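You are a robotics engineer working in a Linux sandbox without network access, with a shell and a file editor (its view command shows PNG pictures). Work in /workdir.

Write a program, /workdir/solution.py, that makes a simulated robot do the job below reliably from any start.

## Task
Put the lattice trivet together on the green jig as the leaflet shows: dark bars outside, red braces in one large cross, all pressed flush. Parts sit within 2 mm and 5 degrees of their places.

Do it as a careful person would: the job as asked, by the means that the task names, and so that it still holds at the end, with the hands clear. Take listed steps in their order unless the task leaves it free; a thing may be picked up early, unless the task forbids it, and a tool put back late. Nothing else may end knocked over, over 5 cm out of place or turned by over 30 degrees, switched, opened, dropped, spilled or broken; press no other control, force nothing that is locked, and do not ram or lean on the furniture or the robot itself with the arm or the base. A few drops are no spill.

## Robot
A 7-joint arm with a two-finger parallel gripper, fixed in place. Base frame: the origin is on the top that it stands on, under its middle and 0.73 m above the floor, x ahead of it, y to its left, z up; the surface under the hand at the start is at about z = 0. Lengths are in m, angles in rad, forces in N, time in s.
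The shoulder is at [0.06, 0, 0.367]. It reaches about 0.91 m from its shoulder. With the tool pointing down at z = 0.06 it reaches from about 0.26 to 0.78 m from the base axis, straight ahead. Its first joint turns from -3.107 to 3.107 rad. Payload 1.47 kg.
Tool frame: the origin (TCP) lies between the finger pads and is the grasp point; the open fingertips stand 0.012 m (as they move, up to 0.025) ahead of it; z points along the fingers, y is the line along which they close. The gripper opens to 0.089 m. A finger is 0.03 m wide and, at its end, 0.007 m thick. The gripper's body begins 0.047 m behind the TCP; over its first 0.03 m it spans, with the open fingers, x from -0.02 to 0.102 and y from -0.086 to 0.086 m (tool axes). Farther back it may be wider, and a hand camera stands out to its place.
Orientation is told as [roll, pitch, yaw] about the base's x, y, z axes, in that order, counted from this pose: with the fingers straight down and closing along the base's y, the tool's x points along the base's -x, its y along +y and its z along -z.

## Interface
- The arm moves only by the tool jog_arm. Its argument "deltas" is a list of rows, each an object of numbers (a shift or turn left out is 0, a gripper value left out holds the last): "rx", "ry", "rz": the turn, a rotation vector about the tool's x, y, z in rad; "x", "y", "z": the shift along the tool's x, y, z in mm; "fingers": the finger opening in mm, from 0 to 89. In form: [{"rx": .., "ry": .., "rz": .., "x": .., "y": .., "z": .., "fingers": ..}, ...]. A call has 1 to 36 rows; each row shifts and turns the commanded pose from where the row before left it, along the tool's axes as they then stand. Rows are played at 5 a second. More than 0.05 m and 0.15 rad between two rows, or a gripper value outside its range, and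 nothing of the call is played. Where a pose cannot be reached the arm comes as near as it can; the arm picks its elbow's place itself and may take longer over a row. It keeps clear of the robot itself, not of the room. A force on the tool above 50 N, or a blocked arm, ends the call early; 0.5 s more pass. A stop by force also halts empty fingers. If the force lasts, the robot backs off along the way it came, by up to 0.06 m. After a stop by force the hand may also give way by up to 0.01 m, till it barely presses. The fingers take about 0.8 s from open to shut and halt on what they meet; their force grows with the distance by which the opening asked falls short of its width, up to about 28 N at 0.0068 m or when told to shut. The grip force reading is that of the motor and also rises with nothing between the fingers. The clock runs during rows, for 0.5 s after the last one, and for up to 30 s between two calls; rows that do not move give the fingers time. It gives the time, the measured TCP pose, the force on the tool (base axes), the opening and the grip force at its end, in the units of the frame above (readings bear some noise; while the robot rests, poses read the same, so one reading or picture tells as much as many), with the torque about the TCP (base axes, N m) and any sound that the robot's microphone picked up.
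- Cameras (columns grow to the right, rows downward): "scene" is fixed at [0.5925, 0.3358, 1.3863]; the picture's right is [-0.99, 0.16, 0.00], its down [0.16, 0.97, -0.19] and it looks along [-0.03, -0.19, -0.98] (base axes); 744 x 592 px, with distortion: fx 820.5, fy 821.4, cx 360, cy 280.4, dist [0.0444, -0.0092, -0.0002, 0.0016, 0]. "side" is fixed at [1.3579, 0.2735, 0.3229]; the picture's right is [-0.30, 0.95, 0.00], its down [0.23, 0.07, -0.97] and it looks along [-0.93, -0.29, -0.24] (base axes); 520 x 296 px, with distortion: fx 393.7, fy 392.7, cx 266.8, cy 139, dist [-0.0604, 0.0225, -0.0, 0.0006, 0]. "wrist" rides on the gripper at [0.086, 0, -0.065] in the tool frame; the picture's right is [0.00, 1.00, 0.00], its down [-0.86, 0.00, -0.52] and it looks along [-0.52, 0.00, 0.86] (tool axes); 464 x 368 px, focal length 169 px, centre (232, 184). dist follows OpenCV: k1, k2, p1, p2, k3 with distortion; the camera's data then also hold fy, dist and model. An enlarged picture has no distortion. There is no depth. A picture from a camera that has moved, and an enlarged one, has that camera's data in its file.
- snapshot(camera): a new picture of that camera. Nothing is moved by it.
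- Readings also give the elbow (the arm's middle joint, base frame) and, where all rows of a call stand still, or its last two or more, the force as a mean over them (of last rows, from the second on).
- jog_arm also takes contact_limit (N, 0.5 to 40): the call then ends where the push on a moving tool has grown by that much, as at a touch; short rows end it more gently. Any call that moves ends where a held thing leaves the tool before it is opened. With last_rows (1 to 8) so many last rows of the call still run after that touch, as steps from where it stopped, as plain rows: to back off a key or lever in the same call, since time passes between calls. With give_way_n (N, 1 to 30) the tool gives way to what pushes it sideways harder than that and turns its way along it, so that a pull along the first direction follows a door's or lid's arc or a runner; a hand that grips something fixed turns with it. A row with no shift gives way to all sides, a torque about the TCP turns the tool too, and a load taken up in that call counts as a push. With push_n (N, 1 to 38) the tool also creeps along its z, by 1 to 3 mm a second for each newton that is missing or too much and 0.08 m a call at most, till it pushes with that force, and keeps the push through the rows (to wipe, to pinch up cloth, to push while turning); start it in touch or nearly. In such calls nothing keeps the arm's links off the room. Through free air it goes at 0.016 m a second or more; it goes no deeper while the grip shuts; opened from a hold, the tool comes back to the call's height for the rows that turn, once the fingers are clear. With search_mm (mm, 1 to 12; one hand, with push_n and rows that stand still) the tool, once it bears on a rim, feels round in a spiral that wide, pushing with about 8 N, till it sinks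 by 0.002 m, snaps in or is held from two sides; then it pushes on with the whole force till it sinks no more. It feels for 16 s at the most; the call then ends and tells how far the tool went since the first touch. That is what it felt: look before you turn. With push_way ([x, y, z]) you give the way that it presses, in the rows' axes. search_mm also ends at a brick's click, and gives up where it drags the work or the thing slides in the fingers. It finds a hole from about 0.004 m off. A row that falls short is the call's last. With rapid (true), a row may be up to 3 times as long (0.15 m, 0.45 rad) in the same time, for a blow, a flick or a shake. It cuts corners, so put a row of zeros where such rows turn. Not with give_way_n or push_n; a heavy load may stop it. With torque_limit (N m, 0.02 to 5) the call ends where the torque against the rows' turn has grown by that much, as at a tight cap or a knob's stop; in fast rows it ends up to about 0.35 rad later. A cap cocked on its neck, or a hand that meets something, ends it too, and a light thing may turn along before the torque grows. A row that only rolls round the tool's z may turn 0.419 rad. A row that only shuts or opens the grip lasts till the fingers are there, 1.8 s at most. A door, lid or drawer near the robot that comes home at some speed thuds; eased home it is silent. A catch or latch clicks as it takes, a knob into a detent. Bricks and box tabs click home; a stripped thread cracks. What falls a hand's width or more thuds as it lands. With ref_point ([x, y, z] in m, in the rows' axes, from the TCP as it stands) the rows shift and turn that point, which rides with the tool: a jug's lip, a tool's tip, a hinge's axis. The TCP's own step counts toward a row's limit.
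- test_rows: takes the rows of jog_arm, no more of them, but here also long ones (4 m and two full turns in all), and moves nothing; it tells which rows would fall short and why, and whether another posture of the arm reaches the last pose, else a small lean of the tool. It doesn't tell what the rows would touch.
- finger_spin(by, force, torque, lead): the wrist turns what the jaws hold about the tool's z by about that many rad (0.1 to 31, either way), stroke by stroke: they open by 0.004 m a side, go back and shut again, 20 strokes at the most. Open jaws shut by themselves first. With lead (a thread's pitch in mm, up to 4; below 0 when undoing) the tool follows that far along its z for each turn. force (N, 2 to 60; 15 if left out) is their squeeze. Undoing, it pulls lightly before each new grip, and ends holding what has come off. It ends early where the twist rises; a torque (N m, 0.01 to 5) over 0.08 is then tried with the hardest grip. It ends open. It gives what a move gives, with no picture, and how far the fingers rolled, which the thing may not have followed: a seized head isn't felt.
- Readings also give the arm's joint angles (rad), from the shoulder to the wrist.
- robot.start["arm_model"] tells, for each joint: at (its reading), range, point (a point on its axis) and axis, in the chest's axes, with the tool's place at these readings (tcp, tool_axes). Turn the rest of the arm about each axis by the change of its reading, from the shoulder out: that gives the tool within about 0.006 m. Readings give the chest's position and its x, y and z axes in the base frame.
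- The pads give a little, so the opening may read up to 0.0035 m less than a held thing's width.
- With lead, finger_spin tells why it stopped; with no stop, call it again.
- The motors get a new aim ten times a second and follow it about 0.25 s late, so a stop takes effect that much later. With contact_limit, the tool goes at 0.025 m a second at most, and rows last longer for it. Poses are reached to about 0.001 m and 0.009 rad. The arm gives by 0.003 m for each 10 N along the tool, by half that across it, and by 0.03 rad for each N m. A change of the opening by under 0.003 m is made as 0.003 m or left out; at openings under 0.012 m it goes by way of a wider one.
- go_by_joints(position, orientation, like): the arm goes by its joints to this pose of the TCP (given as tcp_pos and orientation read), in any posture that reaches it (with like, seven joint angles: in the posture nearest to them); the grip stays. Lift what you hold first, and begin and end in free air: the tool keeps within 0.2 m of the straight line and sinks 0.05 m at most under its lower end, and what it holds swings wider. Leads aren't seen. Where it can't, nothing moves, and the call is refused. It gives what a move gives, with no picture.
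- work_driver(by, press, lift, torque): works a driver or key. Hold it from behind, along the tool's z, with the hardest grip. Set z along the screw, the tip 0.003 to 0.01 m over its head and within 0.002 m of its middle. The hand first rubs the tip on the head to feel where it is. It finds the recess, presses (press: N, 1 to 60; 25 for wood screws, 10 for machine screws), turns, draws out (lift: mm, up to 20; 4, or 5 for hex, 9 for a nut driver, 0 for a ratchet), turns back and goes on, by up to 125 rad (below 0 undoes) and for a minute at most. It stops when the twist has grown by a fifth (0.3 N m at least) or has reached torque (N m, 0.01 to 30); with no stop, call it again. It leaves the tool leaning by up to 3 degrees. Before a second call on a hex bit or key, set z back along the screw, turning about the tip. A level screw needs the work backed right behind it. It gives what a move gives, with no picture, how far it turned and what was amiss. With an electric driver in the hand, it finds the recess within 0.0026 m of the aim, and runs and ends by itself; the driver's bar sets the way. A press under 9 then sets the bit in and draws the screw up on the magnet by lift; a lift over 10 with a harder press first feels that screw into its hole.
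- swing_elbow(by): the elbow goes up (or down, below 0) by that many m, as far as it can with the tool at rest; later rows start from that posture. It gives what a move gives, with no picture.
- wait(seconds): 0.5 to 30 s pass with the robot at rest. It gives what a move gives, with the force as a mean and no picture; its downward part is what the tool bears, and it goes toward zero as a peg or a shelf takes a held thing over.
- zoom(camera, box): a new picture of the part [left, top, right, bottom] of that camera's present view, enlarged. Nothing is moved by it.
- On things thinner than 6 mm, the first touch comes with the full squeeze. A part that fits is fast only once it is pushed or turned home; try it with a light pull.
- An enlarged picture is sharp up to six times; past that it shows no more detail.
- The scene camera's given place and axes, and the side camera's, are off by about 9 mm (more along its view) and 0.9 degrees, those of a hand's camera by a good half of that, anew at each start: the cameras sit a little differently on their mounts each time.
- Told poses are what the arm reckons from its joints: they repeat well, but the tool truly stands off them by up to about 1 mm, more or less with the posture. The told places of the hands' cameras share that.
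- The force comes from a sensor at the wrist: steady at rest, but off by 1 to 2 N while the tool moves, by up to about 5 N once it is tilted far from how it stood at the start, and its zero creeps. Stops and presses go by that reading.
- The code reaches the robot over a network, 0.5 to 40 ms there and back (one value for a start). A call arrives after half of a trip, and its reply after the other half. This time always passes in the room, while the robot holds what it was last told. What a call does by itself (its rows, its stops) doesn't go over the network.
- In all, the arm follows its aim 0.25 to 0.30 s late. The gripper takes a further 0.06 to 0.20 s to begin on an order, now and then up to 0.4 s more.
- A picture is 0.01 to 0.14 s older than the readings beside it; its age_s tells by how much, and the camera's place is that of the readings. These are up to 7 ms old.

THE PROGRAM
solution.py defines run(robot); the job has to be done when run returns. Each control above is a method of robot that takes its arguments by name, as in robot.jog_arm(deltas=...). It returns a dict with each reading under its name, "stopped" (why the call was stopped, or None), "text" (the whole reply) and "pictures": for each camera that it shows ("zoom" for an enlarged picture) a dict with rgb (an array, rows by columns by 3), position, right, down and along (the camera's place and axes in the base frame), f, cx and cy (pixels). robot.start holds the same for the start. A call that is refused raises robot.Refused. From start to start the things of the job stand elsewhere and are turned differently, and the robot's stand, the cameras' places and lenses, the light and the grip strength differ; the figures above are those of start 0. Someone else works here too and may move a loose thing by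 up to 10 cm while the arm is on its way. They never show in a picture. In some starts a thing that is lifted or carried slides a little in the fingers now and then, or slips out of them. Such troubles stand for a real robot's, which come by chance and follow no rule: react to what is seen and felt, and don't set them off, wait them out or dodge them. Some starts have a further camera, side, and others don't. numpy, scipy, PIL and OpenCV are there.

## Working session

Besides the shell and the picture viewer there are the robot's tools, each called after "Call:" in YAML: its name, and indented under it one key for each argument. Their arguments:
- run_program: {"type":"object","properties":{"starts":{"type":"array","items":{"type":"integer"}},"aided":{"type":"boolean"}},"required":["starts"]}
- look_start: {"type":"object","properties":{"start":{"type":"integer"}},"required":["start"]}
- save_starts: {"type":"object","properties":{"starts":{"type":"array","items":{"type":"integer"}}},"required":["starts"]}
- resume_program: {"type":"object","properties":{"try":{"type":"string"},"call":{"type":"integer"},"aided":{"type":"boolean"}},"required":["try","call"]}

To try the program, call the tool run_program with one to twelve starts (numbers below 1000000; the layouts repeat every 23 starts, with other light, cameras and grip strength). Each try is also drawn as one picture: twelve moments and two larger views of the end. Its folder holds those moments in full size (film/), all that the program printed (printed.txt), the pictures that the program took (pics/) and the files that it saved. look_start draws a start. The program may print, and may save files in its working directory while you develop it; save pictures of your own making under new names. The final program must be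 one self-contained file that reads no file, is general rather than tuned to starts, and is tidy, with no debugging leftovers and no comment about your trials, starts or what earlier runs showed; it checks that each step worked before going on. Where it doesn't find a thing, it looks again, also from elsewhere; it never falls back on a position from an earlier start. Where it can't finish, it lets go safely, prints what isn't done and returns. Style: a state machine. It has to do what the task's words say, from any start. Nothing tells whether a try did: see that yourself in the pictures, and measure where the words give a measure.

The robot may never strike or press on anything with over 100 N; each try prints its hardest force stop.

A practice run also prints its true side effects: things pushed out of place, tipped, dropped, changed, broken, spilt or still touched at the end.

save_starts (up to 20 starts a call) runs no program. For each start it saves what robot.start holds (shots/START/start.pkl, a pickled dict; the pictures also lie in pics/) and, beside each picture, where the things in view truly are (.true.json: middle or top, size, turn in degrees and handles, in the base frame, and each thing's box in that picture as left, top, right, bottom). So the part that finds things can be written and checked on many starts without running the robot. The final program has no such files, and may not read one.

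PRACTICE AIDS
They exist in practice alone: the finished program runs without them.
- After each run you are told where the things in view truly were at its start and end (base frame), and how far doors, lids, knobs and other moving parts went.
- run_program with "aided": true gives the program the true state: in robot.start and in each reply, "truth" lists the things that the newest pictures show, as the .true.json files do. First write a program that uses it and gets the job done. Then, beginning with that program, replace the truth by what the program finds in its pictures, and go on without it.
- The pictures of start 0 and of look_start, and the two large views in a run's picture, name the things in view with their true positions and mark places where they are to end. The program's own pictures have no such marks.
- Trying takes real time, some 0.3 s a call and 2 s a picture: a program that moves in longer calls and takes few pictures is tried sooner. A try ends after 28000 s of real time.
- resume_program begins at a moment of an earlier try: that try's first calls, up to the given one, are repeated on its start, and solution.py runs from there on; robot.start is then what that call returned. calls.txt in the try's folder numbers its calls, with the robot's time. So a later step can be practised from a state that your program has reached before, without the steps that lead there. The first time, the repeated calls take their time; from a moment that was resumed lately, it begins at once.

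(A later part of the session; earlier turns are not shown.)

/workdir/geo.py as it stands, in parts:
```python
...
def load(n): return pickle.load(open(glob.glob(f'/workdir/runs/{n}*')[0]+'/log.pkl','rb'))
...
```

```bash
cd /workdir; cat src/2_vision.py; cat base.py; cat t.py; cat mont.py show.py
```

```text
# ---------------------------------------------------------------- vision

TABLE_TINT = np.exp([-0.135, 0.0, 0.135])
RED_KEY, GREEN_KEY = np.array([1.0, -1.0, 0.0]), np.array([0.0, 1.0, -1.0])


def told_camera_pose(picture):
    pose = np.eye(4)
    axes = np.c_[picture['right'], picture['down'], picture['along']]
    pose[:3, :3] = Rotation.from_matrix(axes).as_matrix()
    pose[:3, 3] = 1000 * np.asarray(picture['position'])
    return pose


def white_balance(rgb):
    """Gains that give the blue table top its usual tint."""
    pixels = cv2.blur(rgb.astype(np.float32), (5, 5)).reshape(-1, 3) + 4
    pixels = pixels[pixels[:, 1] > 50]
    blueness = np.log(pixels[:, 2] / pixels[:, 0]) + np.log(pixels[:, 2] / pixels[:, 1])
    table = np.median(pixels[blueness > np.percentile(blueness, 95) - 0.12], axis=0)
    return TABLE_TINT * table[1] / table


class View:
    """A picture with its camera; `carrier` is the pose that the camera is mounted on."""

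    def __init__(self, picture, gains, carrier, mount, hand=()):
        self.rgb = (picture['rgb'] * gains).astype(np.float32)
        self.f = picture['f']
        self.centre = np.array([picture['cx'], picture['cy']]) - 0.5
        self.size = np.array(self.rgb.shape[1::-1])
        self.carrier, self.mount, self.hand = carrier, mount, list(hand)
        self._masks = None

    @property
    def pose(self):
        return self.carrier @ self.mount

    @property
    def eye(self):
        return self.pose[:3, 3]

    def project(self, points):
        local = apply(inverse(self.pose), points)
        return self.centre + self.f * local[..., :2] / np.maximum(local[..., 2:], 1)

    def rays(self, pixels):
        rays = np.c_[(pixels - self.centre) / self.f, np.ones(len(pixels))] @ self.pose[:3, :3].T
        return rays / norm(rays)[:, None]

    def holds(self, points, border=4):
        pixels = self.project(points)
        return ((pixels > border) & (pixels < self.size - border)).all(-1)

    def sees(self, points):
        rays = points - self.eye
        return self.holds(points) & (cast(self.hand, self.eye, rays)[0] > 1)

    def cover(self, bodies):
        """The pixels that the bodies take up."""
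        mask = np.zeros(self.size[::-1], np.uint8)
        for body in bodies:
            for solid in body.shape.solids:
                corners = apply(body.pose, solid.reshape(-1, 3))
                corners = corners[(corners - self.eye) @ self.pose[:3, 2] > 10]
                if len(corners) > 2:
                    hull = cv2.convexHull(np.round(16 * self.project(corners)).astype(np.int32))
                    cv2.fillConvexPoly(mask, hull, 1, shift=4)
        return mask > 0

    def mask(self, colour):
        if self._masks is None:
            rgb = cv2.GaussianBlur(self.rgb, (0, 0), 0.9) + 3
            green = rgb[..., 1]
            r, b = np.log(rgb[..., 0] / green), np.log(rgb[..., 2] / green)
            blue = (r < -0.03) & (b > 0.03)
            usual = np.median(green[blue]) if blue.mean() > 0.02 else 105.0
            light = (r > 0.03) & (r < 0.42) & (r + b < -0.08) & (green > 0.3 * usual)
            self._masks = {
                'table': blue & (green > 0.25 * usual),
                'green': (r < -0.1) & (b < -0.07) & (green > 0.25 * usual),
                'white': (np.abs(r - 0.02) < 0.09) & (np.abs(b + 0.02) < 0.09) & (green > usual),
                'light': light,
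                'dark': (r > 0.06) & (r < 0.62) & ~light & (rgb[..., 0] > 22) & (green < usual),
                'red': r > 0.47}
        return self._masks[colour]

    def from_above(self, mask, grid, hidden=()):
        """A mask of this picture, read off at the points of a grid."""
        if hidden:
            mask = mask & ~cv2.dilate(self.cover(hidden).astype(np.uint8), np.ones((3, 3))).astype(bool)
        pixels = self.project(grid).astype(np.float32)
        return cv2.remap(mask.astype(np.float32), pixels, None, cv2.INTER_LINEAR) > 0.5


def ground_grid(middle, reach, step, z):
    steps = np.arange(-reach, reach, step)
    x, y = np.meshgrid(middle[0] + steps, middle[1] + steps)
    return np.dstack([x, y, np.full_like(x, z)])


def best_rectangle(points, length, width, cell, headings):
    """The rectangle that holds most points: its middle, its heading and the count."""
    best = (None, None, -1)
    for heading in headings:
        axes = level(0, 0, 0, heading)[:2, :2]
        local = points @ axes
        low = local.min(0) - cell
        cells = np.round((local - low) / cell).astype(int)
        counts = np.zeros(cells.max(0) + 2, np.float32)
        np.add.at(counts, tuple(cells.T), 1)
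        window = (int(width / cell) | 1, int(length / cell) | 1)
        sums = cv2.boxFilter(counts, -1, window, normalize=False, borderType=cv2.BORDER_CONSTANT)
        sums = cv2.GaussianBlur(sums, (0, 0), 1.5)
        if sums.max() > best[2]:
            peak = np.array(np.unravel_index(sums.argmax(), sums.shape))
            best = (axes @ (low + cell * peak), heading, sums.max())
    return best


def find_parts(views, colour, middle, reach, z, hidden):
    """Rough poses of the bars or braces of one colour that lie about a place."""
    cell = 1.5
    length = (PLAIN_BRACE if colour == 'red' else BAR).size[0]
    grid = ground_grid(middle, reach, cell, z)
    mask = np.any([v.from_above(v.mask(colour), grid, v.hand + hidden) for v in views], axis=0)
    mask = cv2.morphologyEx(mask.astype(np.uint8), cv2.MORPH_OPEN, np.ones((3, 3)))
    count, labels = cv2.connectedComponents(cv2.dilate(mask, np.ones((11, 11))))
    least, found = 5.5 * length / cell ** 2, []
    for label in range(1, count):
        points = grid[(labels == label) & (mask > 0)][:, :2]
        while least < len(points) < 25 * least:
            place, heading, filled = best_rectangle(points, length, 14, cell, np.radians(np.arange(0, 180, 2)))
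            along, across = np.abs((points - place) @ level(0, 0, 0, heading)[:2, :2]).T
            own = (along < length / 2 + 12) & (across < 13)
            if filled < least:
                break
            (x, y), sides, angle = cv2.minAreaRect(points[own].astype(np.float32))
            if max(sides) > 0.8 * length:
                found.append(level(x, y, z, np.radians(angle + 90 * (sides[1] > sides[0]))))
            points = points[~own]
    return found


def find_jig(view, z):
    """The jig's rough pose, from the largest green patch of its size."""
    grid = ground_grid(SHOULDER, 1000, 2.5, z)
    mask = view.from_above(view.mask('green'), grid, view.hand).astype(np.uint8)
    count, labels = cv2.connectedComponents(cv2.morphologyEx(mask, cv2.MORPH_OPEN, np.ones((5, 5))))
    for label in sorted(range(1, count), key=lambda k: -(labels == k).sum()):
        (x, y), sides, angle = cv2.minAreaRect(grid[labels == label][:, :2].astype(np.float32))
        if np.all(np.abs(np.sort(sides) - np.sort(PLATE[:2])) < 25):
            return level(x, y, z, np.radians(angle + 90 * (sides[1] > sides[0])))
    return None


def find_leaflet(views, jig, z):
    """The leaflet's pose, from the line beside the jig where the table gives way to white paper."""
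    cell = 2.5
    grid = ground_grid(jig.place, 560, cell, z)
    paper, table = (np.any([v.from_above(v.mask(colour), grid, v.hand) for v in views], axis=0)
                    for colour in ('white', 'table'))
    best = (0, None)
    for side, skew in product((0, np.pi), np.radians(np.arange(-14, 14.1, 1))):
        base = level(*jig.place[:2], z, heading_of(jig.pose) + side + skew)
        x, y = np.meshgrid(np.arange(-400, 400, cell), np.arange(110, 400, cell))
        spots = (apply(base, np.dstack([x, y, 0 * x])) - grid[0, 0])[..., :2].astype(np.float32) / cell
        white, blue = (cv2.blur(cv2.remap(m.astype(np.float32), spots, None, cv2.INTER_LINEAR), (1, 3))
                       for m in (paper, table))
        edge = cv2.blur(white[4:] * blue[:-4], (int(LEAFLET_WIDTH / cell), 1), borderType=cv2.BORDER_CONSTANT)
        row, column = np.unravel_index(edge.argmax(), edge.shape)
        if edge.max() > best[0]:
            best = (edge.max(), base @ frame((x[0, column], y[row + 2, 0], 0)))
    return Body(LEAFLET, best[1]) if best[0] > 0.55 else None


def trace_edges(view, body, others, reach, outline_only):
    """Look across each visible edge of a body for steps in the picture.

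    Gives the edge points, the directions in which they are measured, and for each
    point the three clearest steps: their offsets and their strengths.
    """
    eye, bodies = view.eye, [body] + others + view.hand
    points = apply(body.pose, body.shape.points)
    tangents = body.shape.tangents @ body.pose[:3, :3].T
    across = np.cross(points - eye, tangents)
    keep = view.holds(points, 6) & (norm(across) > 0.3 * norm(points - eye))
    points, tangents, across = points[keep], tangents[keep], across[keep] / norm(across[keep])[:, None]
    if len(points) == 0:
        return None
    depth = norm(points - eye)
    (run_a, normal_a, hit_a), (run_b, normal_b, hit_b) = (
        cast(bodies, eye, (points + side * across - eye) / depth[:, None]) for side in (0.03, -0.03))
    bare = np.array([other.colour in ('green', 'other') for other in others], bool)
    bare = np.r_[False, bare, np.zeros(len(view.hand), bool), True]
    outline = ((hit_a == 0) & bare[hit_b]) | ((hit_b == 0) & bare[hit_a])
    step = (hit_a != hit_b) | ((normal_a * normal_b).sum(1) < 0.95) | (np.abs(run_a - run_b) > 2)
    keep = (np.abs(np.minimum(run_a, run_b) - depth) < 0.3) & (outline if outline_only else step)
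    if not keep.any():
        return None
    points, tangents, across, outline = points[keep], tangents[keep], across[keep], outline[keep]
    inward = np.where(hit_a[keep] == 0, 1, -1)[:, None]

    pixel = np.median(depth[keep]) / view.f
    count = int(np.ceil(reach / pixel)) + 3
    offsets = pixel * np.arange(-count, count + 1)
    spots = (points[:, None, None] + tangents[:, None, None] * np.linspace(-1, 1, 5)[:, None, None]
             + across[:, None, None] * offsets[:, None])
    pixels = view.project(spots).astype(np.float32).reshape(len(points), -1, 2)
    strips = cv2.remap(view.rgb, pixels, None, cv2.INTER_LINEAR, borderMode=cv2.BORDER_REPLICATE)
    slope = gaussian_filter1d(strips.reshape(len(points), 5, -1, 3).mean(1), 1.0, axis=1, order=1)
    key = GREEN_KEY if body.colour == 'green' else RED_KEY
    strength = np.where(outline[:, None], inward * (slope @ key), 0.5 * norm(slope))

    before, here, after = strength[:, 1:-3], strength[:, 2:-2], strength[:, 3:-1]
    peaks = np.where((here >= before) & (here > after) & (here > 0.9), here, 0)
    exact = offsets[2:-2] + 0.5 * pixel * (before - after) / np.minimum(before - 2 * here + after, -1e-6)
    order = np.argsort(-peaks, axis=1)[:, :3]
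    return points, across, np.take_along_axis(exact, order, 1), np.take_along_axis(peaks, order, 1)


def twist_rows(pose, points, directions):
    """How points move along their directions when a pose shifts and turns about its own axes."""
    directions = directions @ pose[:3, :3]
    return np.c_[directions, np.cross(apply(inverse(pose), points), directions)]


def fit(views, bodies, others, spread, reaches, mount_spread=None):
    """Move the bodies as one till their edges lie on those in the pictures.

    `spread` tells how far their pose may be off, as shifts and turns about the axes
    of the first; `reaches` how far to search in each pass. With `mount_spread` the
    camera's mount is fitted too. Gives the share of edge points that found an edge.
    """
    prior = 1 / np.maximum(np.r_[spread, mount_spread or np.zeros(6)], 1e-5) ** 2
    total, support = np.zeros(12), 0.0
    for reach in reaches:
        rows, offsets, strengths = [], [], []
        for view, body in product(views, bodies):
            traced = trace_edges(view, body, [b for b in bodies if b is not body] + others, reach, reach > 1.3)
            if traced:
                points, across, offset, strength = traced
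                rows.append(np.c_[twist_rows(bodies[0].pose, points, across), -twist_rows(view.pose, points, across)])
                offsets.append(offset)
                strengths.append(strength)
        if sum(map(len, rows)) < 12:
            return 0.0
        rows, offsets, strengths = np.vstack(rows), np.vstack(offsets), np.vstack(strengths)
        index, change = np.arange(len(rows)), np.zeros(12)
        for width in reach * np.array([0.8, 0.6, 0.45, 0.35, 0.25, 0.2]):
            misses = offsets - (rows @ change)[:, None]
            choice = (np.sqrt(strengths) / (1 + (misses / width) ** 2)).argmax(1)
            miss, seen = misses[index, choice], strengths[index, choice] > 0
            weight = seen / (1 + (miss / width) ** 2) ** 2 * min(1, 60 / len(rows)) / 0.15 ** 2
            change += np.linalg.solve((rows.T * weight) @ rows + np.diag(prior),
                                      rows.T @ (weight * miss) - prior * (total + change))
        support = np.mean(seen & (np.abs(miss) < max(0.45, reach / 3)))
        total += change
        motion = bodies[0].pose @ frame(change[:3], change[3:6]) @ inverse(bodies[0].pose)
        for body in bodies:
            body.pose = motion @ body.pose
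        for view in views:
            view.mount = view.mount @ frame(change[6:9], change[9:])
    return support


def mismatch(views, body, others):
    """The area about a body where its colour and its outline disagree, as a share of its own."""
    wrong = area = 0.0
    for view in views:
        own, scale = view.cover([body]), norm(body.place - view.eye) / view.f
        rim = np.ones((2 * int(2.5 / scale) + 1,) * 2)
        near = cv2.dilate(own.astype(np.uint8), rim).astype(bool) & ~view.cover(view.hand + others)
        differs = (near & (own != view.mask(body.colour))).astype(np.uint8)
        wrong += cv2.morphologyEx(differs, cv2.MORPH_OPEN, np.ones((3, 3))).sum() * scale ** 2
        area += (own & near).sum() * scale ** 2
    return wrong / area if area > 60 else 1.0


import numpy as np, time, pickle
from scipy.spatial.transform import Rotation as Rot
R0=np.diag([-1.,1.,-1.])
def rot_of(o): return Rot.from_euler('xyz',o).as_matrix()@R0
def down(yaw,pitch=0): return Rot.from_euler('xyz',[0,pitch,yaw]).as_matrix()@R0
class Arm:
    def __init__(s,robot):
        s.r=robot; s.take(robot.start); s.log=[]; s.cp=s.p.copy(); s.cR=s.R.copy()
    def take(s,r):
        s.last=r; s.p=np.array(r['tcp_pos']); s.R=rot_of(r['orientation']); return r
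    def joints(s,p,yaw,like):
        r=s.take(s.r.go_by_joints(position=list(p),orientation=[0,0,yaw],like=like)); s.cp=np.array(p,float); s.cR=down(yaw); print(r['text'])
    def rows(s,p,R,step=0.045,astep=0.14,fingers=None):
        rv=Rot.from_matrix(s.cR.T@R).as_rotvec(); d=np.array(p)-s.cp
        n=int(max(1,np.ceil(np.linalg.norm(d)/step),np.ceil(np.linalg.norm(rv)/astep)))
        rows=[];Rc=s.cR.copy()
        for i in range(n):
            t=Rc.T@d/n*1000
            row=dict(x=t[0],y=t[1],z=t[2],rx=rv[0]/n,ry=rv[1]/n,rz=rv[2]/n)
            if fingers is not None: row['fingers']=fingers
            rows.append({k:float(v) for k,v in row.items()}); Rc=Rc@Rot.from_rotvec(rv/n).as_matrix()
        s.cp=np.array(p,float); s.cR=R.copy()
        return rows
    def go(s,p,R,fingers=None,step=0.045,hold=2,**kw):
        t=time.time()
        r=s.take(s.r.jog_arm(deltas=s.rows(p,R,step=step,fingers=fingers)+[{'x':0}]*hold,**kw))
        print('go',np.round(p,4),'->',r['tcp_pos'],r['orientation'],'err',np.round((s.p-p)*1000,1),np.round(Rot.from_matrix(s.R@R.T).as_rotvec(),4),'F',r['wrist_force'],'w',r['width'],r['grasp_force'],r['stopped'],'t',r['time_s'])
        return r
    def pic(s,cam,box=None,tag=''):
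        r=s.r.zoom(camera=cam,box=[float(b) for b in box]) if box is not None else s.r.snapshot(camera=cam)
        v=list(r['pictures'].values())[0]; v['tcp']=s.p.copy(); v['R']=s.R.copy(); v['cam']=cam; v['tag']=tag; v['w']=s.last['width']
        s.log.append(v); print('pic',len(s.log)-1,cam,tag); return v
    def aim(s,X,z,tag=''):
        c=s.p+s.R@[0.086,0,-0.065]; q=s.R.T@(np.array(X)-c)
        d=q@[-0.5175,0,0.8557]; u=232+169.4*q[1]/d; v=184+169.4*(q@[-0.8557,0,-0.5175])/d
        w,h=232/z,184/z; u=np.clip(u,w,464-w); v=np.clip(v,h,368-h)
        return s.pic('wrist',[u-w,v-h,u+w,v+h],tag)
    def save(s): pickle.dump(s.log,open('log.pkl','wb'))
exec(open('src/1_geometry.py').read()+open('src/2_vision.py').read())
import pickle,time
from mont import mont
ims=[]
for s in range(12):
    p=pickle.load(open(f'shots/{s}/start.pkl','rb'))['pictures']['scene']
    K=np.array([[p['f'],0,p['cx']-.5],[0,p['f'],p['cy']-.5],[0,0,1]]); p['rgb']=cv2.undistort(p['rgb'],K,p['dist'])
    t=time.time(); v=View(p,white_balance(p['rgb']),told_camera_pose(p),np.eye(4)); J=find_jig(v,12)
    im=p['rgb'][:,:,::-1].copy()
    if J is None: print(s,'nojig'); ims.append(im); continue
    jig=Body(JIG,J,'green'); lf=find_leaflet([v],jig,0); n=[]
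    def dr(b,c):
        cs,_=cv2.findContours(v.cover([b]).astype(np.uint8),0,1); cv2.drawContours(im,cs,-1,c,1)
    dr(jig,(0,255,0))
    if lf: dr(lf,(255,0,255))
    for col,c in (('dark',(255,255,0)),('light',(255,0,0)),('red',(0,255,255))):
        F=find_parts([v],col,jig.place,560,7.5,[jig]+([lf] if lf else [])); n.append(len(F))
        for T in F: dr(Body(PLAIN_BRACE if col=='red' else BAR,T),c)
    rel=inverse(J)@lf.pose if lf else np.eye(4)
    print(s,J[:2,3].round(),round(heading_of(J),2),n,rel[:2,3].round(),round(heading_of(rel),2),round(time.time()-t,1)); ims.append(im)
mont(ims,'pics/a.png',4,.65)
import sys,cv2,numpy as np
def mont(files,out,cols=2,scale=1.0):
    ims=[cv2.imread(f) if isinstance(f,str) else f for f in files]
    ims=[cv2.resize(i,None,fx=scale,fy=scale,interpolation=cv2.INTER_CUBIC if scale>1 else cv2.INTER_AREA) for i in ims]
    h=max(i.shape[0] for i in ims); w=max(i.shape[1] for i in ims)
    rows=(len(ims)+cols-1)//cols
    M=np.zeros((rows*h,cols*w,3),np.uint8)
    for k,i in enumerate(ims):
        M[(k//cols)*h:(k//cols)*h+i.shape[0],(k%cols)*w:(k%cols)*w+i.shape[1]]=i
    cv2.imwrite(out,M)
if __name__=='__main__':
    mont(sys.argv[4:],sys.argv[1],int(sys.argv[2]),float(sys.argv[3]))
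import sys,pickle,cv2,glob
from mont import mont
run=glob.glob(f'runs/{sys.argv[1]}*')[0]; L=pickle.load(open(run+'/log.pkl','rb'))
idx=eval(sys.argv[4]); ims=[]
for i in idx:
    im=L[i]['rgb'][:,:,::-1].copy(); cv2.putText(im,str(i)+' '+L[i].get('tag',''),(3,14),0,0.5,(0,255,255),1); ims.append(im)
mont(ims,'pics/a.png',int(sys.argv[2]),float(sys.argv[3]))
```

View /workdir/start0/pics/000_scene.png

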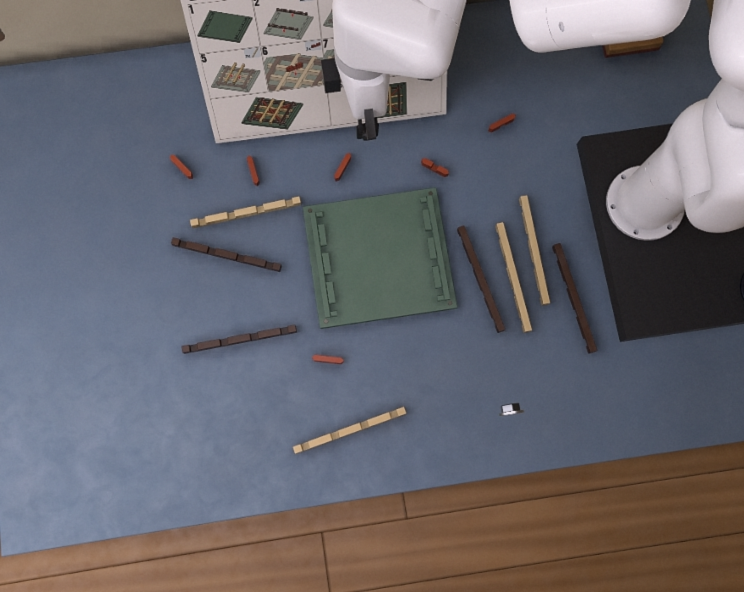

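```bash
cd /workdir; python3 t.py; cat solution.py | tail -40; ls runs/007_start0 runs/006_start0; python3 - <<'E'
import pickle
for r in ('006','007'):
    L=pickle.load(open(f'runs/{r}_start0/log.pkl','rb'))
    for i,v in enumerate(L): print(r,i,v['cam'],v['tag'],v['rgb'].shape,round(v['f']),v['tcp'],v['w'])
print(L[0].keys())
E
```

```text
0 [508.  31.] 3.14 [4, 9, 5] [-46. 247.] -0.03 1.1
1 [ 309. -297.] 3.12 [4, 4, 6] [ -4. 233.] -0.03 0.7
2 [ 556. -138.] 2.36 [4, 4, 5] [ -36. -227.] 3.04 0.9
3 [504. -11.] 3.14 [4, 9, 6] [ 37. 242.] -0.02 1.3
4 [524. -12.] 3.14 [4, 4, 5] [-16. 227.] 0.02 0.7
5 [ 289. -399.] 1.57 [4, 12, 5] [-125. -217.] -3.11 1.5
6 [ 511. -127.] 2.36 [3, 4, 4] [ -18. -231.] -3.09 0.6
7 [ 385. -305.] 3.14 [4, 5, 5] [-22. 226.] 0.09 0.8
8 [486.  -2.] 3.13 [3, 4, 6] [ 48. 238.] 0.05 0.6
9 [ 358. -294.] 2.36 [5, 8, 5] [ 30. 218.] 0.0 1.6
10 [ 412. -282.] 3.14 [3, 7, 5] [-22. 230.] -0.07 0.9
11 [500.  60.] 3.13 [5, 10, 8] [ 65. 232.] 0.09 1.2
            t=Rc.T@d/n*1000
            row=dict(x=t[0],y=t[1],z=t[2],rx=rv[0]/n,ry=rv[1]/n,rz=rv[2]/n)
            if fingers is not None: row['fingers']=fingers
            rows.append({k:float(v) for k,v in row.items()}); Rc=Rc@Rot.from_rotvec(rv/n).as_matrix()
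        s.cp=np.array(p,float); s.cR=R.copy()
        return rows
    def go(s,p,R,fingers=None,step=0.045,hold=2,**kw):
        t=time.time()
        r=s.take(s.r.jog_arm(deltas=s.rows(p,R,step=step,fingers=fingers)+[{'x':0}]*hold,**kw))
        print('go',np.round(p,4),'->',r['tcp_pos'],r['orientation'],'err',np.round((s.p-p)*1000,1),np.round(Rot.from_matrix(s.R@R.T).as_rotvec(),4),'F',r['wrist_force'],'w',r['width'],r['grasp_force'],r['stopped'],'t',r['time_s'])
        return r
    def pic(s,cam,box=None,tag=''):
        r=s.r.zoom(camera=cam,box=[float(b) for b in box]) if box is not None else s.r.snapshot(camera=cam)
        v=list(r['pictures'].values())[0]; v['tcp']=s.p.copy(); v['R']=s.R.copy(); v['cam']=cam; v['tag']=tag; v['w']=s.last['width']
        s.log.append(v); print('pic',len(s.log)-1,cam,tag); return v
    def aim(s,X,z,tag=''):
        c=s.p+s.R@[0.086,0,-0.065]; q=s.R.T@(np.array(X)-c)
        d=q@[-0.5175,0,0.8557]; u=232+169.4*q[1]/d; v=184+169.4*(q@[-0.8557,0,-0.5175])/d
        w,h=232/z,184/z; u=np.clip(u,w,464-w); v=np.clip(v,h,368-h)
        return s.pic('wrist',[u-w,v-h,u+w,v+h],tag)
    def save(s): pickle.dump(s.log,open('log.pkl','wb'))
def run(robot):
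    a=Arm(robot)
    a.joints([0.5,0.01,0.25],np.pi,[0,0.1,0,2.1,0,0.9,0])
    def test(p,yaw,lean,az=0):
        p=np.array(p); R=Rot.from_rotvec(-lean*np.array([-np.sin(az),np.cos(az),0])).as_matrix()@down(yaw)
        cp,cR=a.cp.copy(),a.cR.copy()
        rows=a.rows(p+[0,0,0.06]-R[:,2]*0.0,R,step=9,astep=9)+a.rows(p,R,step=9,astep=9); a.cp,a.cR=cp,cR
        r=robot.test_rows(deltas=rows); print(p,round(yaw,2),lean,'->',r['text'].replace('\n',' | '),[k for k in r if k not in('text',)] if lean==0 and p[0]==0.26 else '')
    for x in (0.26,0.24,0.22,0.2):
        test([x,0,0.03],np.pi/2,0); test([x,0,0.03],np.pi,0)
    for x in (0.22,0.2,0.18,0.16):
        for l in (-0.2,-0.35,-0.5): test([x,0,0.03],np.pi/2,l)
    test([0.19,0.13,0.03],np.pi/2,0);test([0.19,0.2,0.03],np.pi/2,0);test([0.06,-0.22,0.03],np.pi,0);test([0.06,-0.19,0.03],np.pi,0)
    for x,l in ((0.77,0),(0.78,0),(0.79,0),(0.82,0.2),(0.85,0.35),(0.87,0.5),(0.89,0.65)): test([x,0,0.03],np.pi,l)
    for yaw in (np.pi,np.pi/2):
        a.go([0.62,0.04,0.12],down(yaw+0.3),fingers=22,hold=4); a.pic('side',[140,0,380,150],'hand');a.pic('side',[200,80,320,150],'hand')
    a.go([0.45,0.0,0.12],down(np.pi+0.0),fingers=60,hold=4); a.pic('side',[230,70,400,170],'stand'); a.pic('side',[0,40,230,220],'leaf')
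    a.go([0.35,0.05,0.2],down(np.pi+0.0),fingers=89,hold=4); a.pic('wrist',tag='stand')
    a.save()
runs/006_start0:
calls.txt
film
film.png
log.pkl
pics
printed.txt
solution.py

runs/007_start0:
calls.txt
film
film.png
log.pkl
pics
printed.txt
solution.py
006 0 wrist jig (368, 464, 3) 169 [0.4598 0.011  0.1203] 0.0888
006 1 wrist corner (368, 464, 3) 677 [0.4598 0.011  0.1203] 0.0888
006 2 wrist corner (368, 464, 3) 677 [0.4598 0.011  0.1203] 0.0888
006 3 wrist corner (368, 464, 3) 677 [0.4598 0.011  0.1203] 0.0888
006 4 wrist corner (368, 464, 3) 677 [0.4598 0.011  0.1203] 0.0888
006 5 wrist jig (368, 464, 3) 169 [ 0.5002 -0.0292  0.12  ] 0.0888
006 6 wrist corner (368, 464, 3) 677 [ 0.5002 -0.0292  0.12  ] 0.0888
006 7 wrist corner (368, 464, 3) 677 [ 0.5002 -0.0292  0.12  ] 0.0888
006 8 wrist corner (368, 464, 3) 677 [ 0.5002 -0.0292  0.12  ] 0.0888
006 9 wrist corner (368, 464, 3) 677 [ 0.5002 -0.0292  0.12  ] 0.0888
006 10 wrist jig (368, 464, 3) 169 [ 0.5381 -0.0017  0.1204] 0.0888
006 11 wrist corner (368, 464, 3) 677 [ 0.5381 -0.0017  0.1204] 0.0888
006 12 wrist corner (368, 464, 3) 677 [ 0.5381 -0.0017  0.1204] 0.0888
006 13 wrist corner (368, 464, 3) 677 [ 0.5381 -0.0017  0.1204] 0.0888
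006 14 wrist corner (368, 464, 3) 677 [ 0.5381 -0.0017  0.1204] 0.0888
006 15 wrist jig (368, 464, 3) 169 [0.4601 0.0104 0.1998] 0.0888
006 16 wrist corner (368, 464, 3) 677 [0.4601 0.0104 0.1998] 0.0888
006 17 wrist corner (368, 464, 3) 677 [0.4601 0.0104 0.1998] 0.0888
006 18 wrist corner (368, 464, 3) 677 [0.4601 0.0104 0.1998] 0.0888
006 19 wrist corner (368, 464, 3) 677 [0.4601 0.0104 0.1998] 0.0888
006 20 wrist jig (368, 464, 3) 169 [0.4997 0.0512 0.1195] 0.0888
006 21 wrist corner (368, 464, 3) 677 [0.4997 0.0512 0.1195] 0.0888
006 22 wrist corner (368, 464, 3) 677 [0.4997 0.0512 0.1195] 0.0888
006 23 wrist corner (368, 464, 3) 677 [0.4997 0.0512 0.1195] 0.0888
006 24 wrist corner (368, 464, 3) 677 [0.4997 0.0512 0.1195] 0.0888
006 25 wrist jig (368, 464, 3) 169 [0.5379 0.0234 0.1193] 0.0888
006 26 wrist corner (368, 464, 3) 677 [0.5379 0.0234 0.1193] 0.0888
006 27 wrist corner (368, 464, 3) 677 [0.5379 0.0234 0.1193] 0.0888
006 28 wrist corner (368, 464, 3) 677 [0.5379 0.0234 0.1193] 0.0888
006 29 wrist corner (368, 464, 3) 677 [0.5379 0.0234 0.1193] 0.0888
006 30 wrist jig (368, 464, 3) 169 [0.4715 0.0385 0.0694] 0.0888
006 31 wrist corner (368, 464, 3) 677 [0.4715 0.0385 0.0694] 0.0888
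006 32 wrist corner (368, 464, 3) 677 [0.4715 0.0385 0.0694] 0.0888
006 33 wrist corner (368, 464, 3) 677 [0.4715 0.0385 0.0694] 0.0888
006 34 wrist corner (368, 464, 3) 677 [0.4715 0.0385 0.0694] 0.0888
006 35 wrist rail (368, 464, 3) 847 [0.5302 0.0113 0.0498] 0.0888
006 36 wrist rail (368, 464, 3) 847 [0.5302 0.0113 0.0498] 0.0888
006 37 wrist rail (368, 464, 3) 847 [0.5302 0.0113 0.0498] 0.0888
006 38 wrist rail (368, 464, 3) 847 [0.5302 0.0113 0.0498] 0.0888
006 39 wrist rail (368, 464, 3) 847 [0.5302 0.0113 0.0498] 0.0888
006 40 wrist railside (368, 464, 3) 847 [0.6001 0.0108 0.0499] 0.0888
006 41 wrist railside (368, 464, 3) 847 [0.6001 0.0108 0.0499] 0.0888
006 42 wrist railside (368, 464, 3) 847 [0.6001 0.0108 0.0499] 0.0888
006 43 wrist railside (368, 464, 3) 847 [0.6001 0.0108 0.0499] 0.0888
006 44 wrist leaflet (368, 464, 3) 169 [ 0.5499 -0.1     0.2004] 0.0888
006 45 wrist leaflet (368, 464, 3) 592 [ 0.5499 -0.1     0.2004] 0.0888
006 46 wrist leaflet (368, 464, 3) 593 [ 0.5499 -0.1     0.2004] 0.0888
006 47 wrist leaflet (368, 464, 3) 593 [ 0.5499 -0.1     0.2004] 0.0888
006 48 wrist leaflet (368, 464, 3) 592 [ 0.5499 -0.1     0.2004] 0.0888
006 49 wrist leaflet (368, 464, 3) 592 [ 0.5499 -0.1     0.2004] 0.0888
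006 50 wrist leaflet (368, 464, 3) 593 [ 0.5499 -0.1     0.2004] 0.0888
006 51 wrist leaflet (368, 464, 3) 593 [ 0.5499 -0.1     0.2004] 0.0888
006 52 wrist leaflet (368, 464, 3) 593 [ 0.5499 -0.1     0.2004] 0.0888
006 53 wrist leaflet (368, 464, 3) 593 [ 0.5499 -0.1     0.2004] 0.0888
006 54 wrist leaflet (368, 464, 3) 593 [ 0.5499 -0.1     0.2004] 0.0888
006 55 wrist leaflet (368, 464, 3) 593 [ 0.5499 -0.1     0.2004] 0.0888
006 56 wrist leaflet (368, 464, 3) 593 [ 0.5499 -0.1     0.2004] 0.0888
007 0 wrist lightup (368, 464, 3) 169 [0.6054 0.292  0.0599] 0.0888
007 1 wrist lightup (368, 464, 3) 847 [0.6054 0.292  0.0599] 0.0888
007 2 wrist lightup (368, 464, 3) 847 [0.6054 0.292  0.0599] 0.0888
007 3 wrist lightup (368, 464, 3) 847 [0.6054 0.292  0.0599] 0.0888
007 4 wrist lightup (368, 464, 3) 847 [0.6054 0.292  0.0599] 0.0888
007 5 wrist lightup (368, 464, 3) 169 [0.6055 0.2923 0.0596] 0.0888
007 6 wrist lightup (368, 464, 3) 847 [0.6055 0.2923 0.0596] 0.0888
007 7 wrist lightup (368, 464, 3) 847 [0.6055 0.2923 0.0596] 0.0888
007 8 wrist lightup (368, 464, 3) 847 [0.6055 0.2923 0.0596] 0.0888
007 9 wrist lightup (368, 464, 3) 847 [0.6055 0.2923 0.0596] 0.0888
007 10 wrist lightup (368, 464, 3) 169 [0.5909 0.3704 0.06  ] 0.0888
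007 11 wrist lightup (368, 464, 3) 847 [0.5909 0.3704 0.06  ] 0.0888
007 12 wrist lightup (368, 464, 3) 847 [0.5909 0.3704 0.06  ] 0.0888
007 13 wrist lightup (368, 464, 3) 847 [0.5909 0.3704 0.06  ] 0.0888
007 14 wrist lightup (368, 464, 3) 847 [0.5909 0.3704 0.06  ] 0.0888
007 15 wrist brace (368, 464, 3) 169 [0.6216 0.1692 0.0604] 0.0888
007 16 wrist brace (368, 464, 3) 592 [0.6216 0.1692 0.0604] 0.0888
007 17 wrist brace (368, 464, 3) 169 [0.6219 0.1692 0.0596] 0.0888
007 18 wrist brace (368, 464, 3) 592 [0.6219 0.1692 0.0596] 0.0888
007 19 wrist brace (368, 464, 3) 169 [0.5546 0.1871 0.0601] 0.0888
007 20 wrist brace (368, 464, 3) 423 [0.5546 0.1871 0.0601] 0.0888
007 21 wrist lightdown (368, 464, 3) 169 [0.2882 0.0825 0.0606] 0.0888
007 22 wrist lightdown (368, 464, 3) 847 [0.2882 0.0825 0.0606] 0.0888
007 23 wrist lightdown (368, 464, 3) 847 [0.2882 0.0825 0.0606] 0.0888
007 24 wrist lightdown (368, 464, 3) 847 [0.2882 0.0825 0.0606] 0.0888
007 25 wrist lightdown (368, 464, 3) 847 [0.2882 0.0825 0.0606] 0.0888
007 26 wrist lightdown (368, 464, 3) 169 [0.2884 0.0831 0.0605] 0.0888
007 27 wrist lightdown (368, 464, 3) 847 [0.2884 0.0831 0.0605] 0.0888
007 28 wrist lightdown (368, 464, 3) 847 [0.2884 0.0831 0.0605] 0.0888
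007 29 wrist lightdown (368, 464, 3) 847 [0.2884 0.0831 0.0605] 0.0888
007 30 wrist lightdown (368, 464, 3) 847 [0.2884 0.0831 0.0605] 0.0888
007 31 wrist bup (368, 464, 3) 169 [ 0.3853 -0.1329  0.0703] 0.0888
007 32 wrist bup (368, 464, 3) 592 [ 0.3853 -0.1329  0.0703] 0.0888
007 33 wrist bup (368, 464, 3) 169 [ 0.3856 -0.1326  0.0704] 0.0888
007 34 wrist bup (368, 464, 3) 593 [ 0.3856 -0.1326  0.0704] 0.0888
007 35 wrist bup (368, 464, 3) 169 [ 0.3274 -0.0927  0.0699] 0.0888
007 36 wrist bup (368, 464, 3) 423 [ 0.3274 -0.0927  0.0699] 0.0888
007 37 wrist bdown (368, 464, 3) 169 [ 0.2525 -0.1942  0.0703] 0.0888
007 38 wrist bdown (368, 464, 3) 593 [ 0.2525 -0.1942  0.0703] 0.0888
007 39 wrist bdown (368, 464, 3) 169 [ 0.2526 -0.1943  0.07  ] 0.0888
007 40 wrist bdown (368, 464, 3) 592 [ 0.2526 -0.1943  0.07  ] 0.0888
007 41 wrist fing0 (368, 464, 3) 510 [0.4998 0.0096 0.0451] 0.0
007 42 side fing (295, 520, 3) 1929 [0.4998 0.0096 0.0451] 0.0
007 43 wrist fing6 (368, 464, 3) 510 [0.4998 0.0096 0.0451] 0.006
007 44 side fing (295, 520, 3) 1929 [0.4998 0.0096 0.0451] 0.006
007 45 wrist fing12 (368, 464, 3) 510 [0.4998 0.0096 0.045 ] 0.012
007 46 side fing (295, 520, 3) 1929 [0.4998 0.0096 0.045 ] 0.012
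007 47 wrist fing20 (368, 464, 3) 510 [0.4998 0.0095 0.045 ] 0.02
007 48 side fing (295, 520, 3) 1929 [0.4998 0.0095 0.045 ] 0.02
007 49 wrist fing30 (368, 464, 3) 510 [0.4998 0.0095 0.045 ] 0.03
007 50 side fing (295, 520, 3) 1929 [0.4998 0.0095 0.045 ] 0.03
007 51 wrist fing50 (368, 464, 3) 510 [0.4998 0.0095 0.0449] 0.05
007 52 side fing (295, 520, 3) 1929 [0.4998 0.0095 0.0449] 0.05
007 53 wrist fing89 (368, 464, 3) 510 [0.4998 0.0095 0.0449] 0.0888
007 54 side fing (295, 520, 3) 1929 [0.4998 0.0095 0.0449] 0.0888
dict_keys(['position', 'right', 'down', 'along', 'f', 'cx', 'cy', 'age_s', 'rgb', 'tcp', 'R', 'cam', 'tag', 'w'])
```

```bash
cd /workdir; python3 show.py 006 4 0.9 "list(range(45,57))"; cp pics/a.png pics/b.png; python3 show.py 007 4 0.9 "[0,2,5,7,15,16,18,20,21,23,32,34,38,40,41,47]"
```

```text
(no output)
```

View /workdir/pics/b.png

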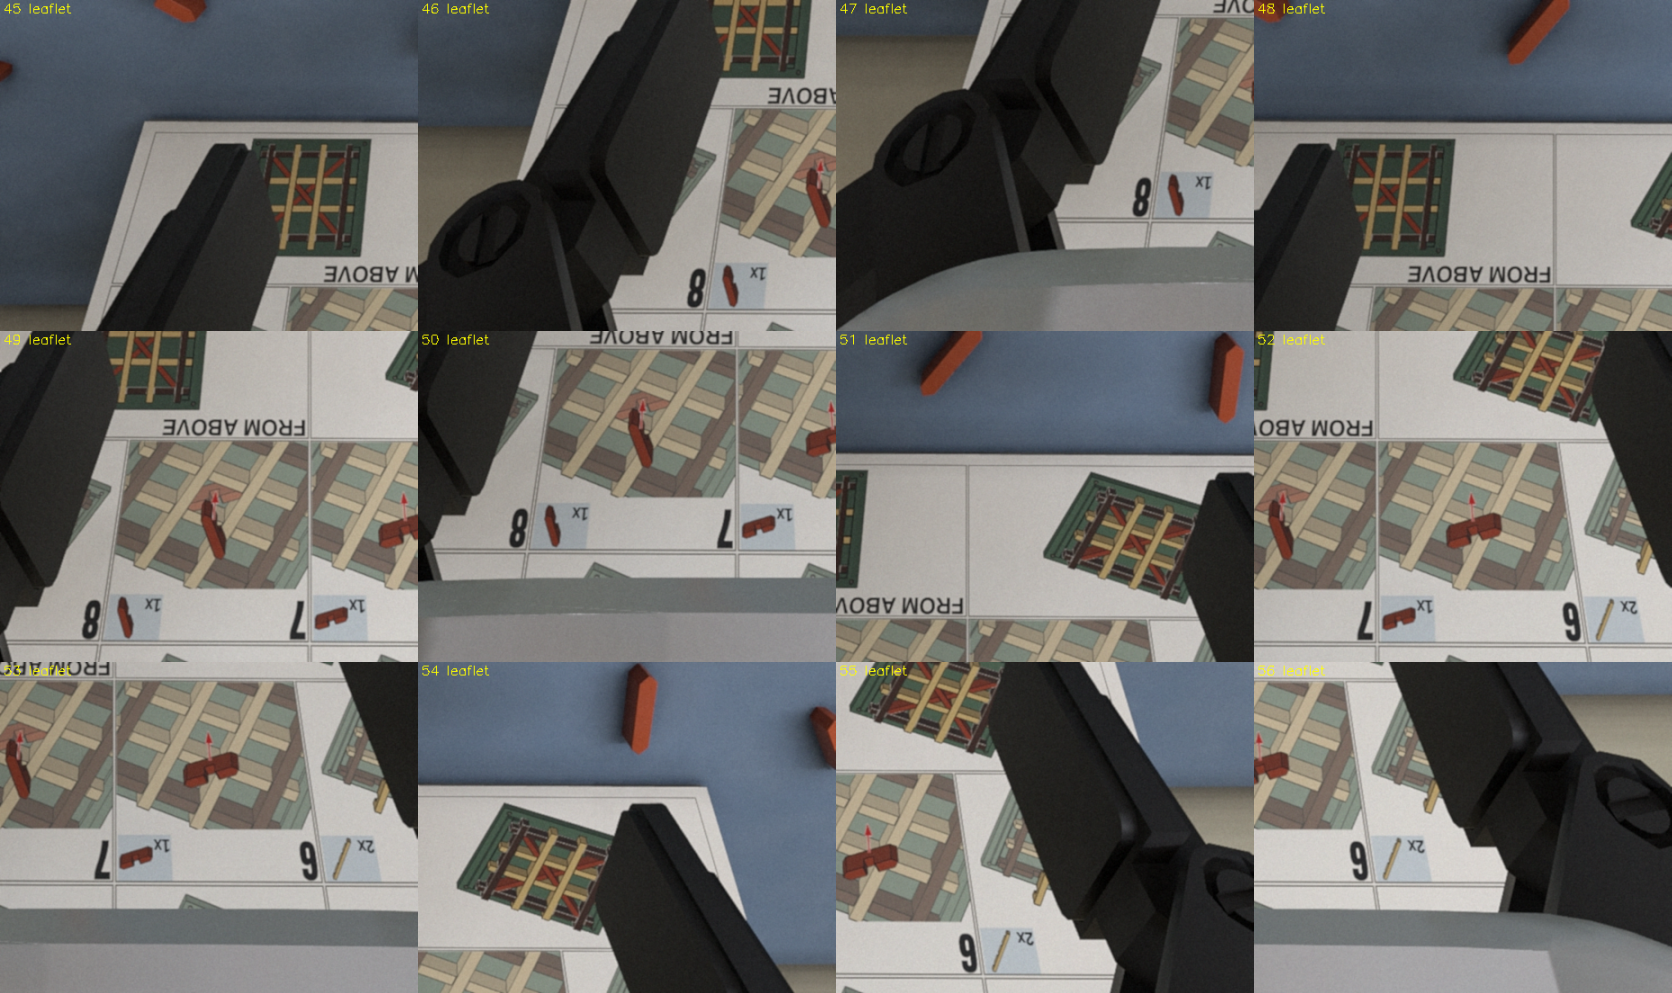

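View /workdir/pics/a.png

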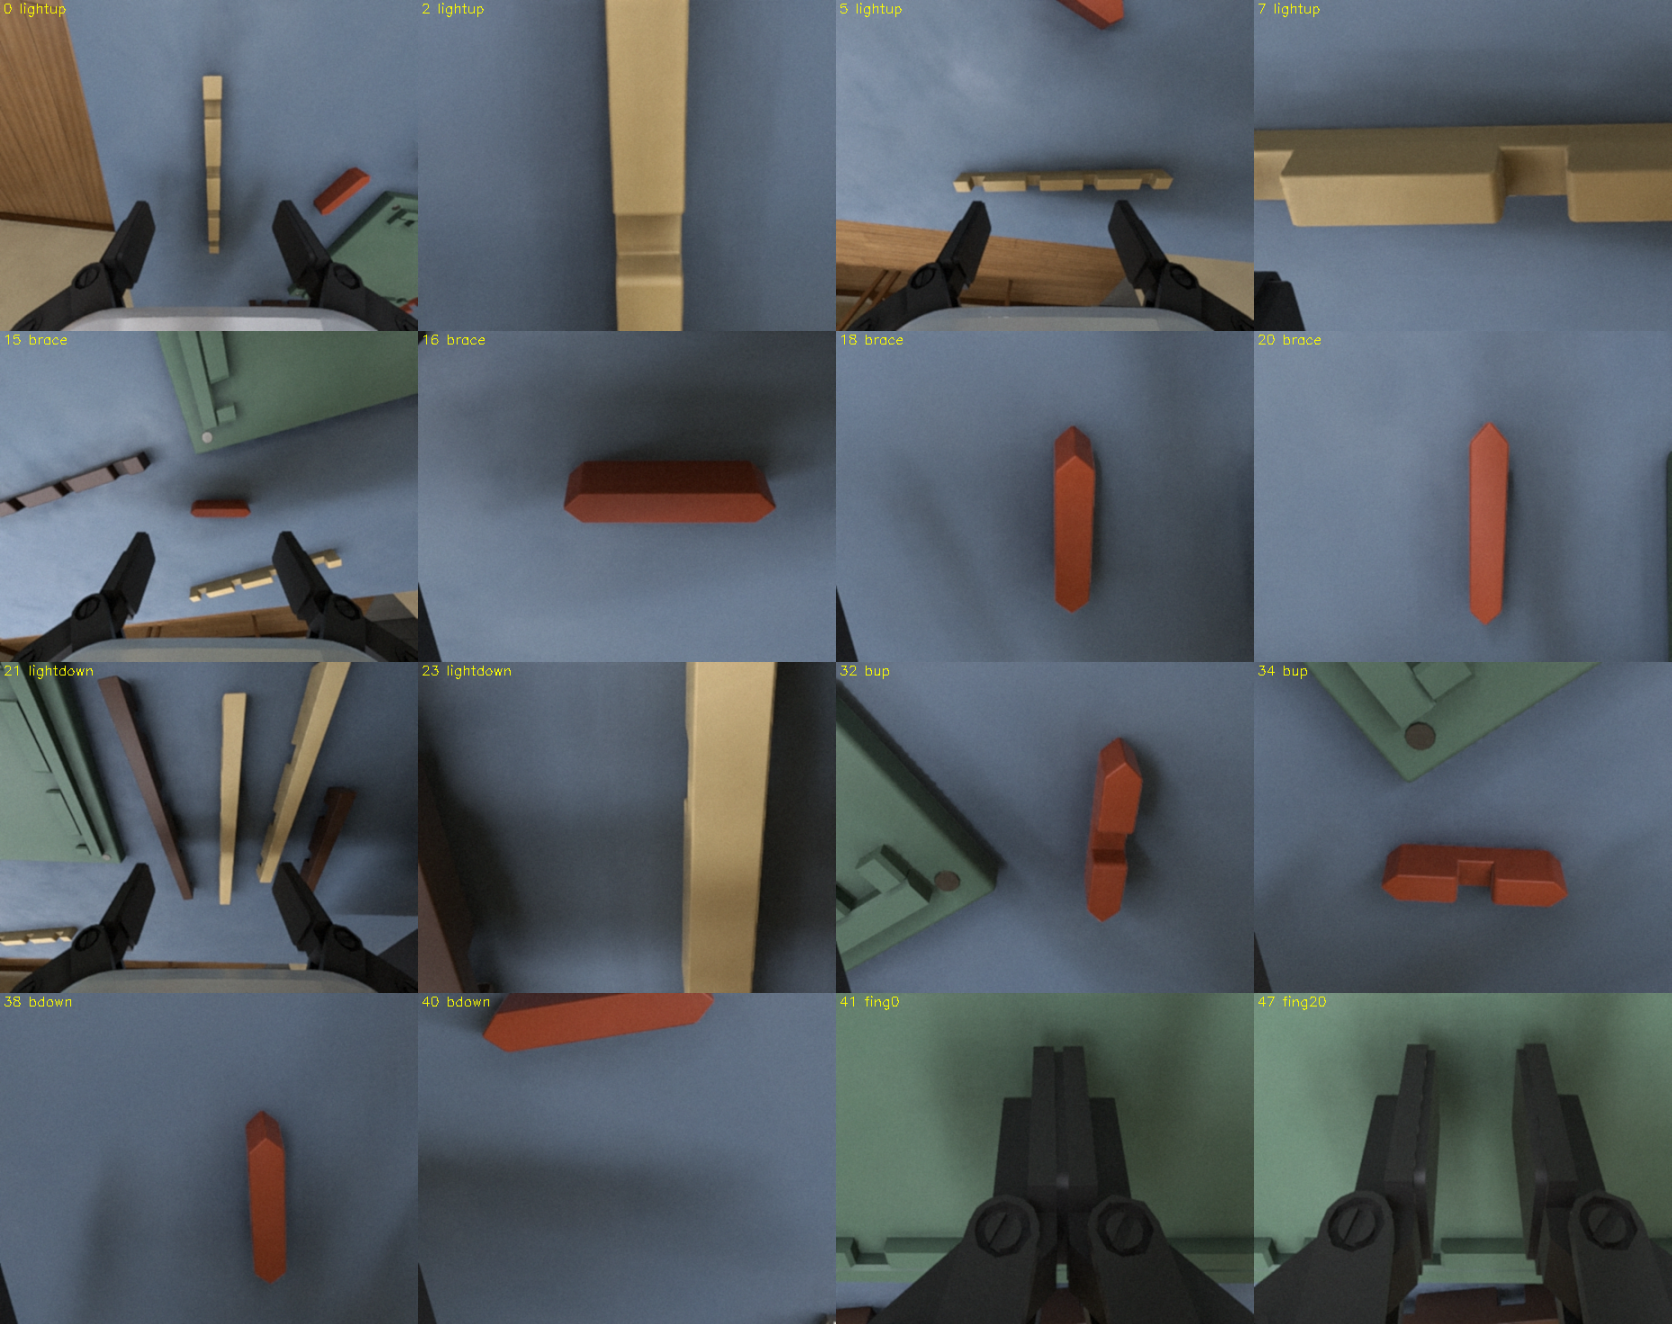

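```bash
cd /workdir; python3 t.py >/dev/null; python3 - <<'E'
import pickle,numpy as np
np.set_printoptions(precision=4,suppress=True,linewidth=150)
s=pickle.load(open('shots/0/start.pkl','rb'))
print(s['arm_model']); print([k for k in s])
for i in range(12):
    s=pickle.load(open(f'shots/{i}/start.pkl','rb')); print(i,s['tcp_pos'],s['orientation'],s['chest position'],s['pictures']['scene']['position'],s['pictures']['scene']['rgb'].shape,round(s['pictures']['scene']['f']),s['pictures']['wrist']['rgb'].shape,s['pictures']['wrist']['f'])
L=pickle.load(open('runs/006_start0/log.pkl','rb'))
for v in L[:2]: print({k:v[k] for k in ('position','along','cx','cy','f')})
E
```

```text
{'at': [-0.07662, 0.09966, -0.3002, 2.11307, 0.03752, 0.93305, 2.74313], 'range': [[-3.05433, 3.05433], [-2.02458, 2.05949], [-3.05433, 3.05433], [-0.05236, 3.15905], [-3.05433, 3.05433], [-1.65806, 3.10669], [-3.05433, 3.05433]], 'point': [[0.06, 0.0, 0.0], [0.06, 0.0, 0.0], [0.089, -0.0022, 0.2916], [0.1376, -0.0215, 0.2866], [0.4351, -0.1432, 0.1451], [0.4351, -0.1432, 0.1451], [0.5052, -0.1726, 0.0481]], 'axis': [[0.0, 0.0, 1.0], [0.0765, 0.9971, 0.0], [0.0991, -0.0076, 0.995], [0.3665, 0.9299, -0.0294], [0.7412, -0.3109, -0.5949], [0.3873, 0.9219, 0.0007], [0.0008, 0.0004, -1.0]], 'slides': [False, False, False, False, False, False, False], 'tcp': [0.5053, -0.1726, -0.1017], 'tool_axes': [[-1.0, -0.0008, -0.0008], [-0.0008, 1.0, 0.0004], [0.0008, 0.0004, -1.0]]}
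['stopped', 'text', 'time_s', 'tcp_pos', 'orientation', 'wrist_force', 'moment', 'width', 'grasp_force', 'joint angles', 'elbow', 'chest position', 'chest axes', 'pictures', 'arm_model']
0 [0.5054, -0.1726, 0.2653] [0.0, 0.0, 0.0] [-0.0001, 0.0001, 0.3669] [0.5925 0.3358 1.3863] (592, 744, 3) 820 (368, 464, 3) 169.4
1 [0.1973, -0.4842, 0.3151] [0.0, 0.0, 0.0] [0.0, 0.0001, 0.367] [0.3164 0.0057 1.0685] (592, 744, 3) 685 (368, 464, 3) 169.4
2 [0.4624, 0.0213, 0.2769] [0.0, 0.0, -0.002] [-0.0001, 0.0001, 0.367] [ 0.5181 -0.4187  1.041 ] (592, 744, 3) 672 (368, 464, 3) 169.4
3 [0.4534, -0.0937, 0.3026] [0.0, 0.0, 0.002] [-0.0001, 0.0, 0.3669] [0.6189 0.388  1.0813] (592, 744, 3) 630 (368, 464, 3) 169.4
4 [0.2716, -0.3053, 0.3223] [0.0, 0.0, 0.0] [0.0001, 0.0, 0.3671] [0.5642 0.2805 1.0729] (592, 744, 3) 651 (368, 464, 3) 169.4
5 [0.1512, -0.338, 0.2504] [0.0, 0.0, 0.0] [-0.0001, 0.0, 0.3673] [ 0.1104 -0.7042  1.0126] (592, 744, 3) 539 (368, 464, 3) 169.4
6 [0.4486, -0.1146, 0.3189] [0.0, 0.0, 0.001] [0.0001, -0.0001, 0.3671] [ 0.4506 -0.4867  1.0965] (592, 744, 3) 741 (368, 464, 3) 169.4
7 [0.3388, -0.2703, 0.3232] [-0.002, 0.002, 0.0] [0.0001, -0.0001, 0.3672] [0.621  0.0306 0.9875] (592, 744, 3) 575 (368, 464, 3) 169.4
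8 [0.3384, 0.1467, 0.3199] [0.0, 0.0, 0.0] [0.0001, 0.0, 0.3671] [0.7063 0.2508 1.0486] (592, 744, 3) 521 (368, 464, 3) 169.4
9 [0.4405, -0.1441, 0.2921] [0.0, 0.0, 0.002] [-0.0, 0.0001, 0.367] [ 0.6916 -0.265   1.0755] (592, 744, 3) 629 (368, 464, 3) 169.4
10 [0.3437, -0.2623, 0.251] [0.0, 0.0, 0.0] [-0.0001, 0.0001, 0.367] [0.6765 0.055  1.0334] (592, 744, 3) 624 (368, 464, 3) 169.4
11 [0.3876, -0.2087, 0.2605] [0.0, 0.0, 0.0] [-0.0, 0.0, 0.367] [0.7098 0.3641 1.0015] (592, 744, 3) 546 (368, 464, 3) 169.4
{'position': array([0.5459, 0.0118, 0.1848]), 'along': array([-0.5165,  0.0026, -0.8563]), 'cx': 232.0, 'cy': 184.0, 'f': 169.4}
{'position': array([0.5458, 0.0118, 0.1848]), 'along': array([-0.5165,  0.0026, -0.8563]), 'cx': 686.4, 'cy': 736.0, 'f': 677.4}
```

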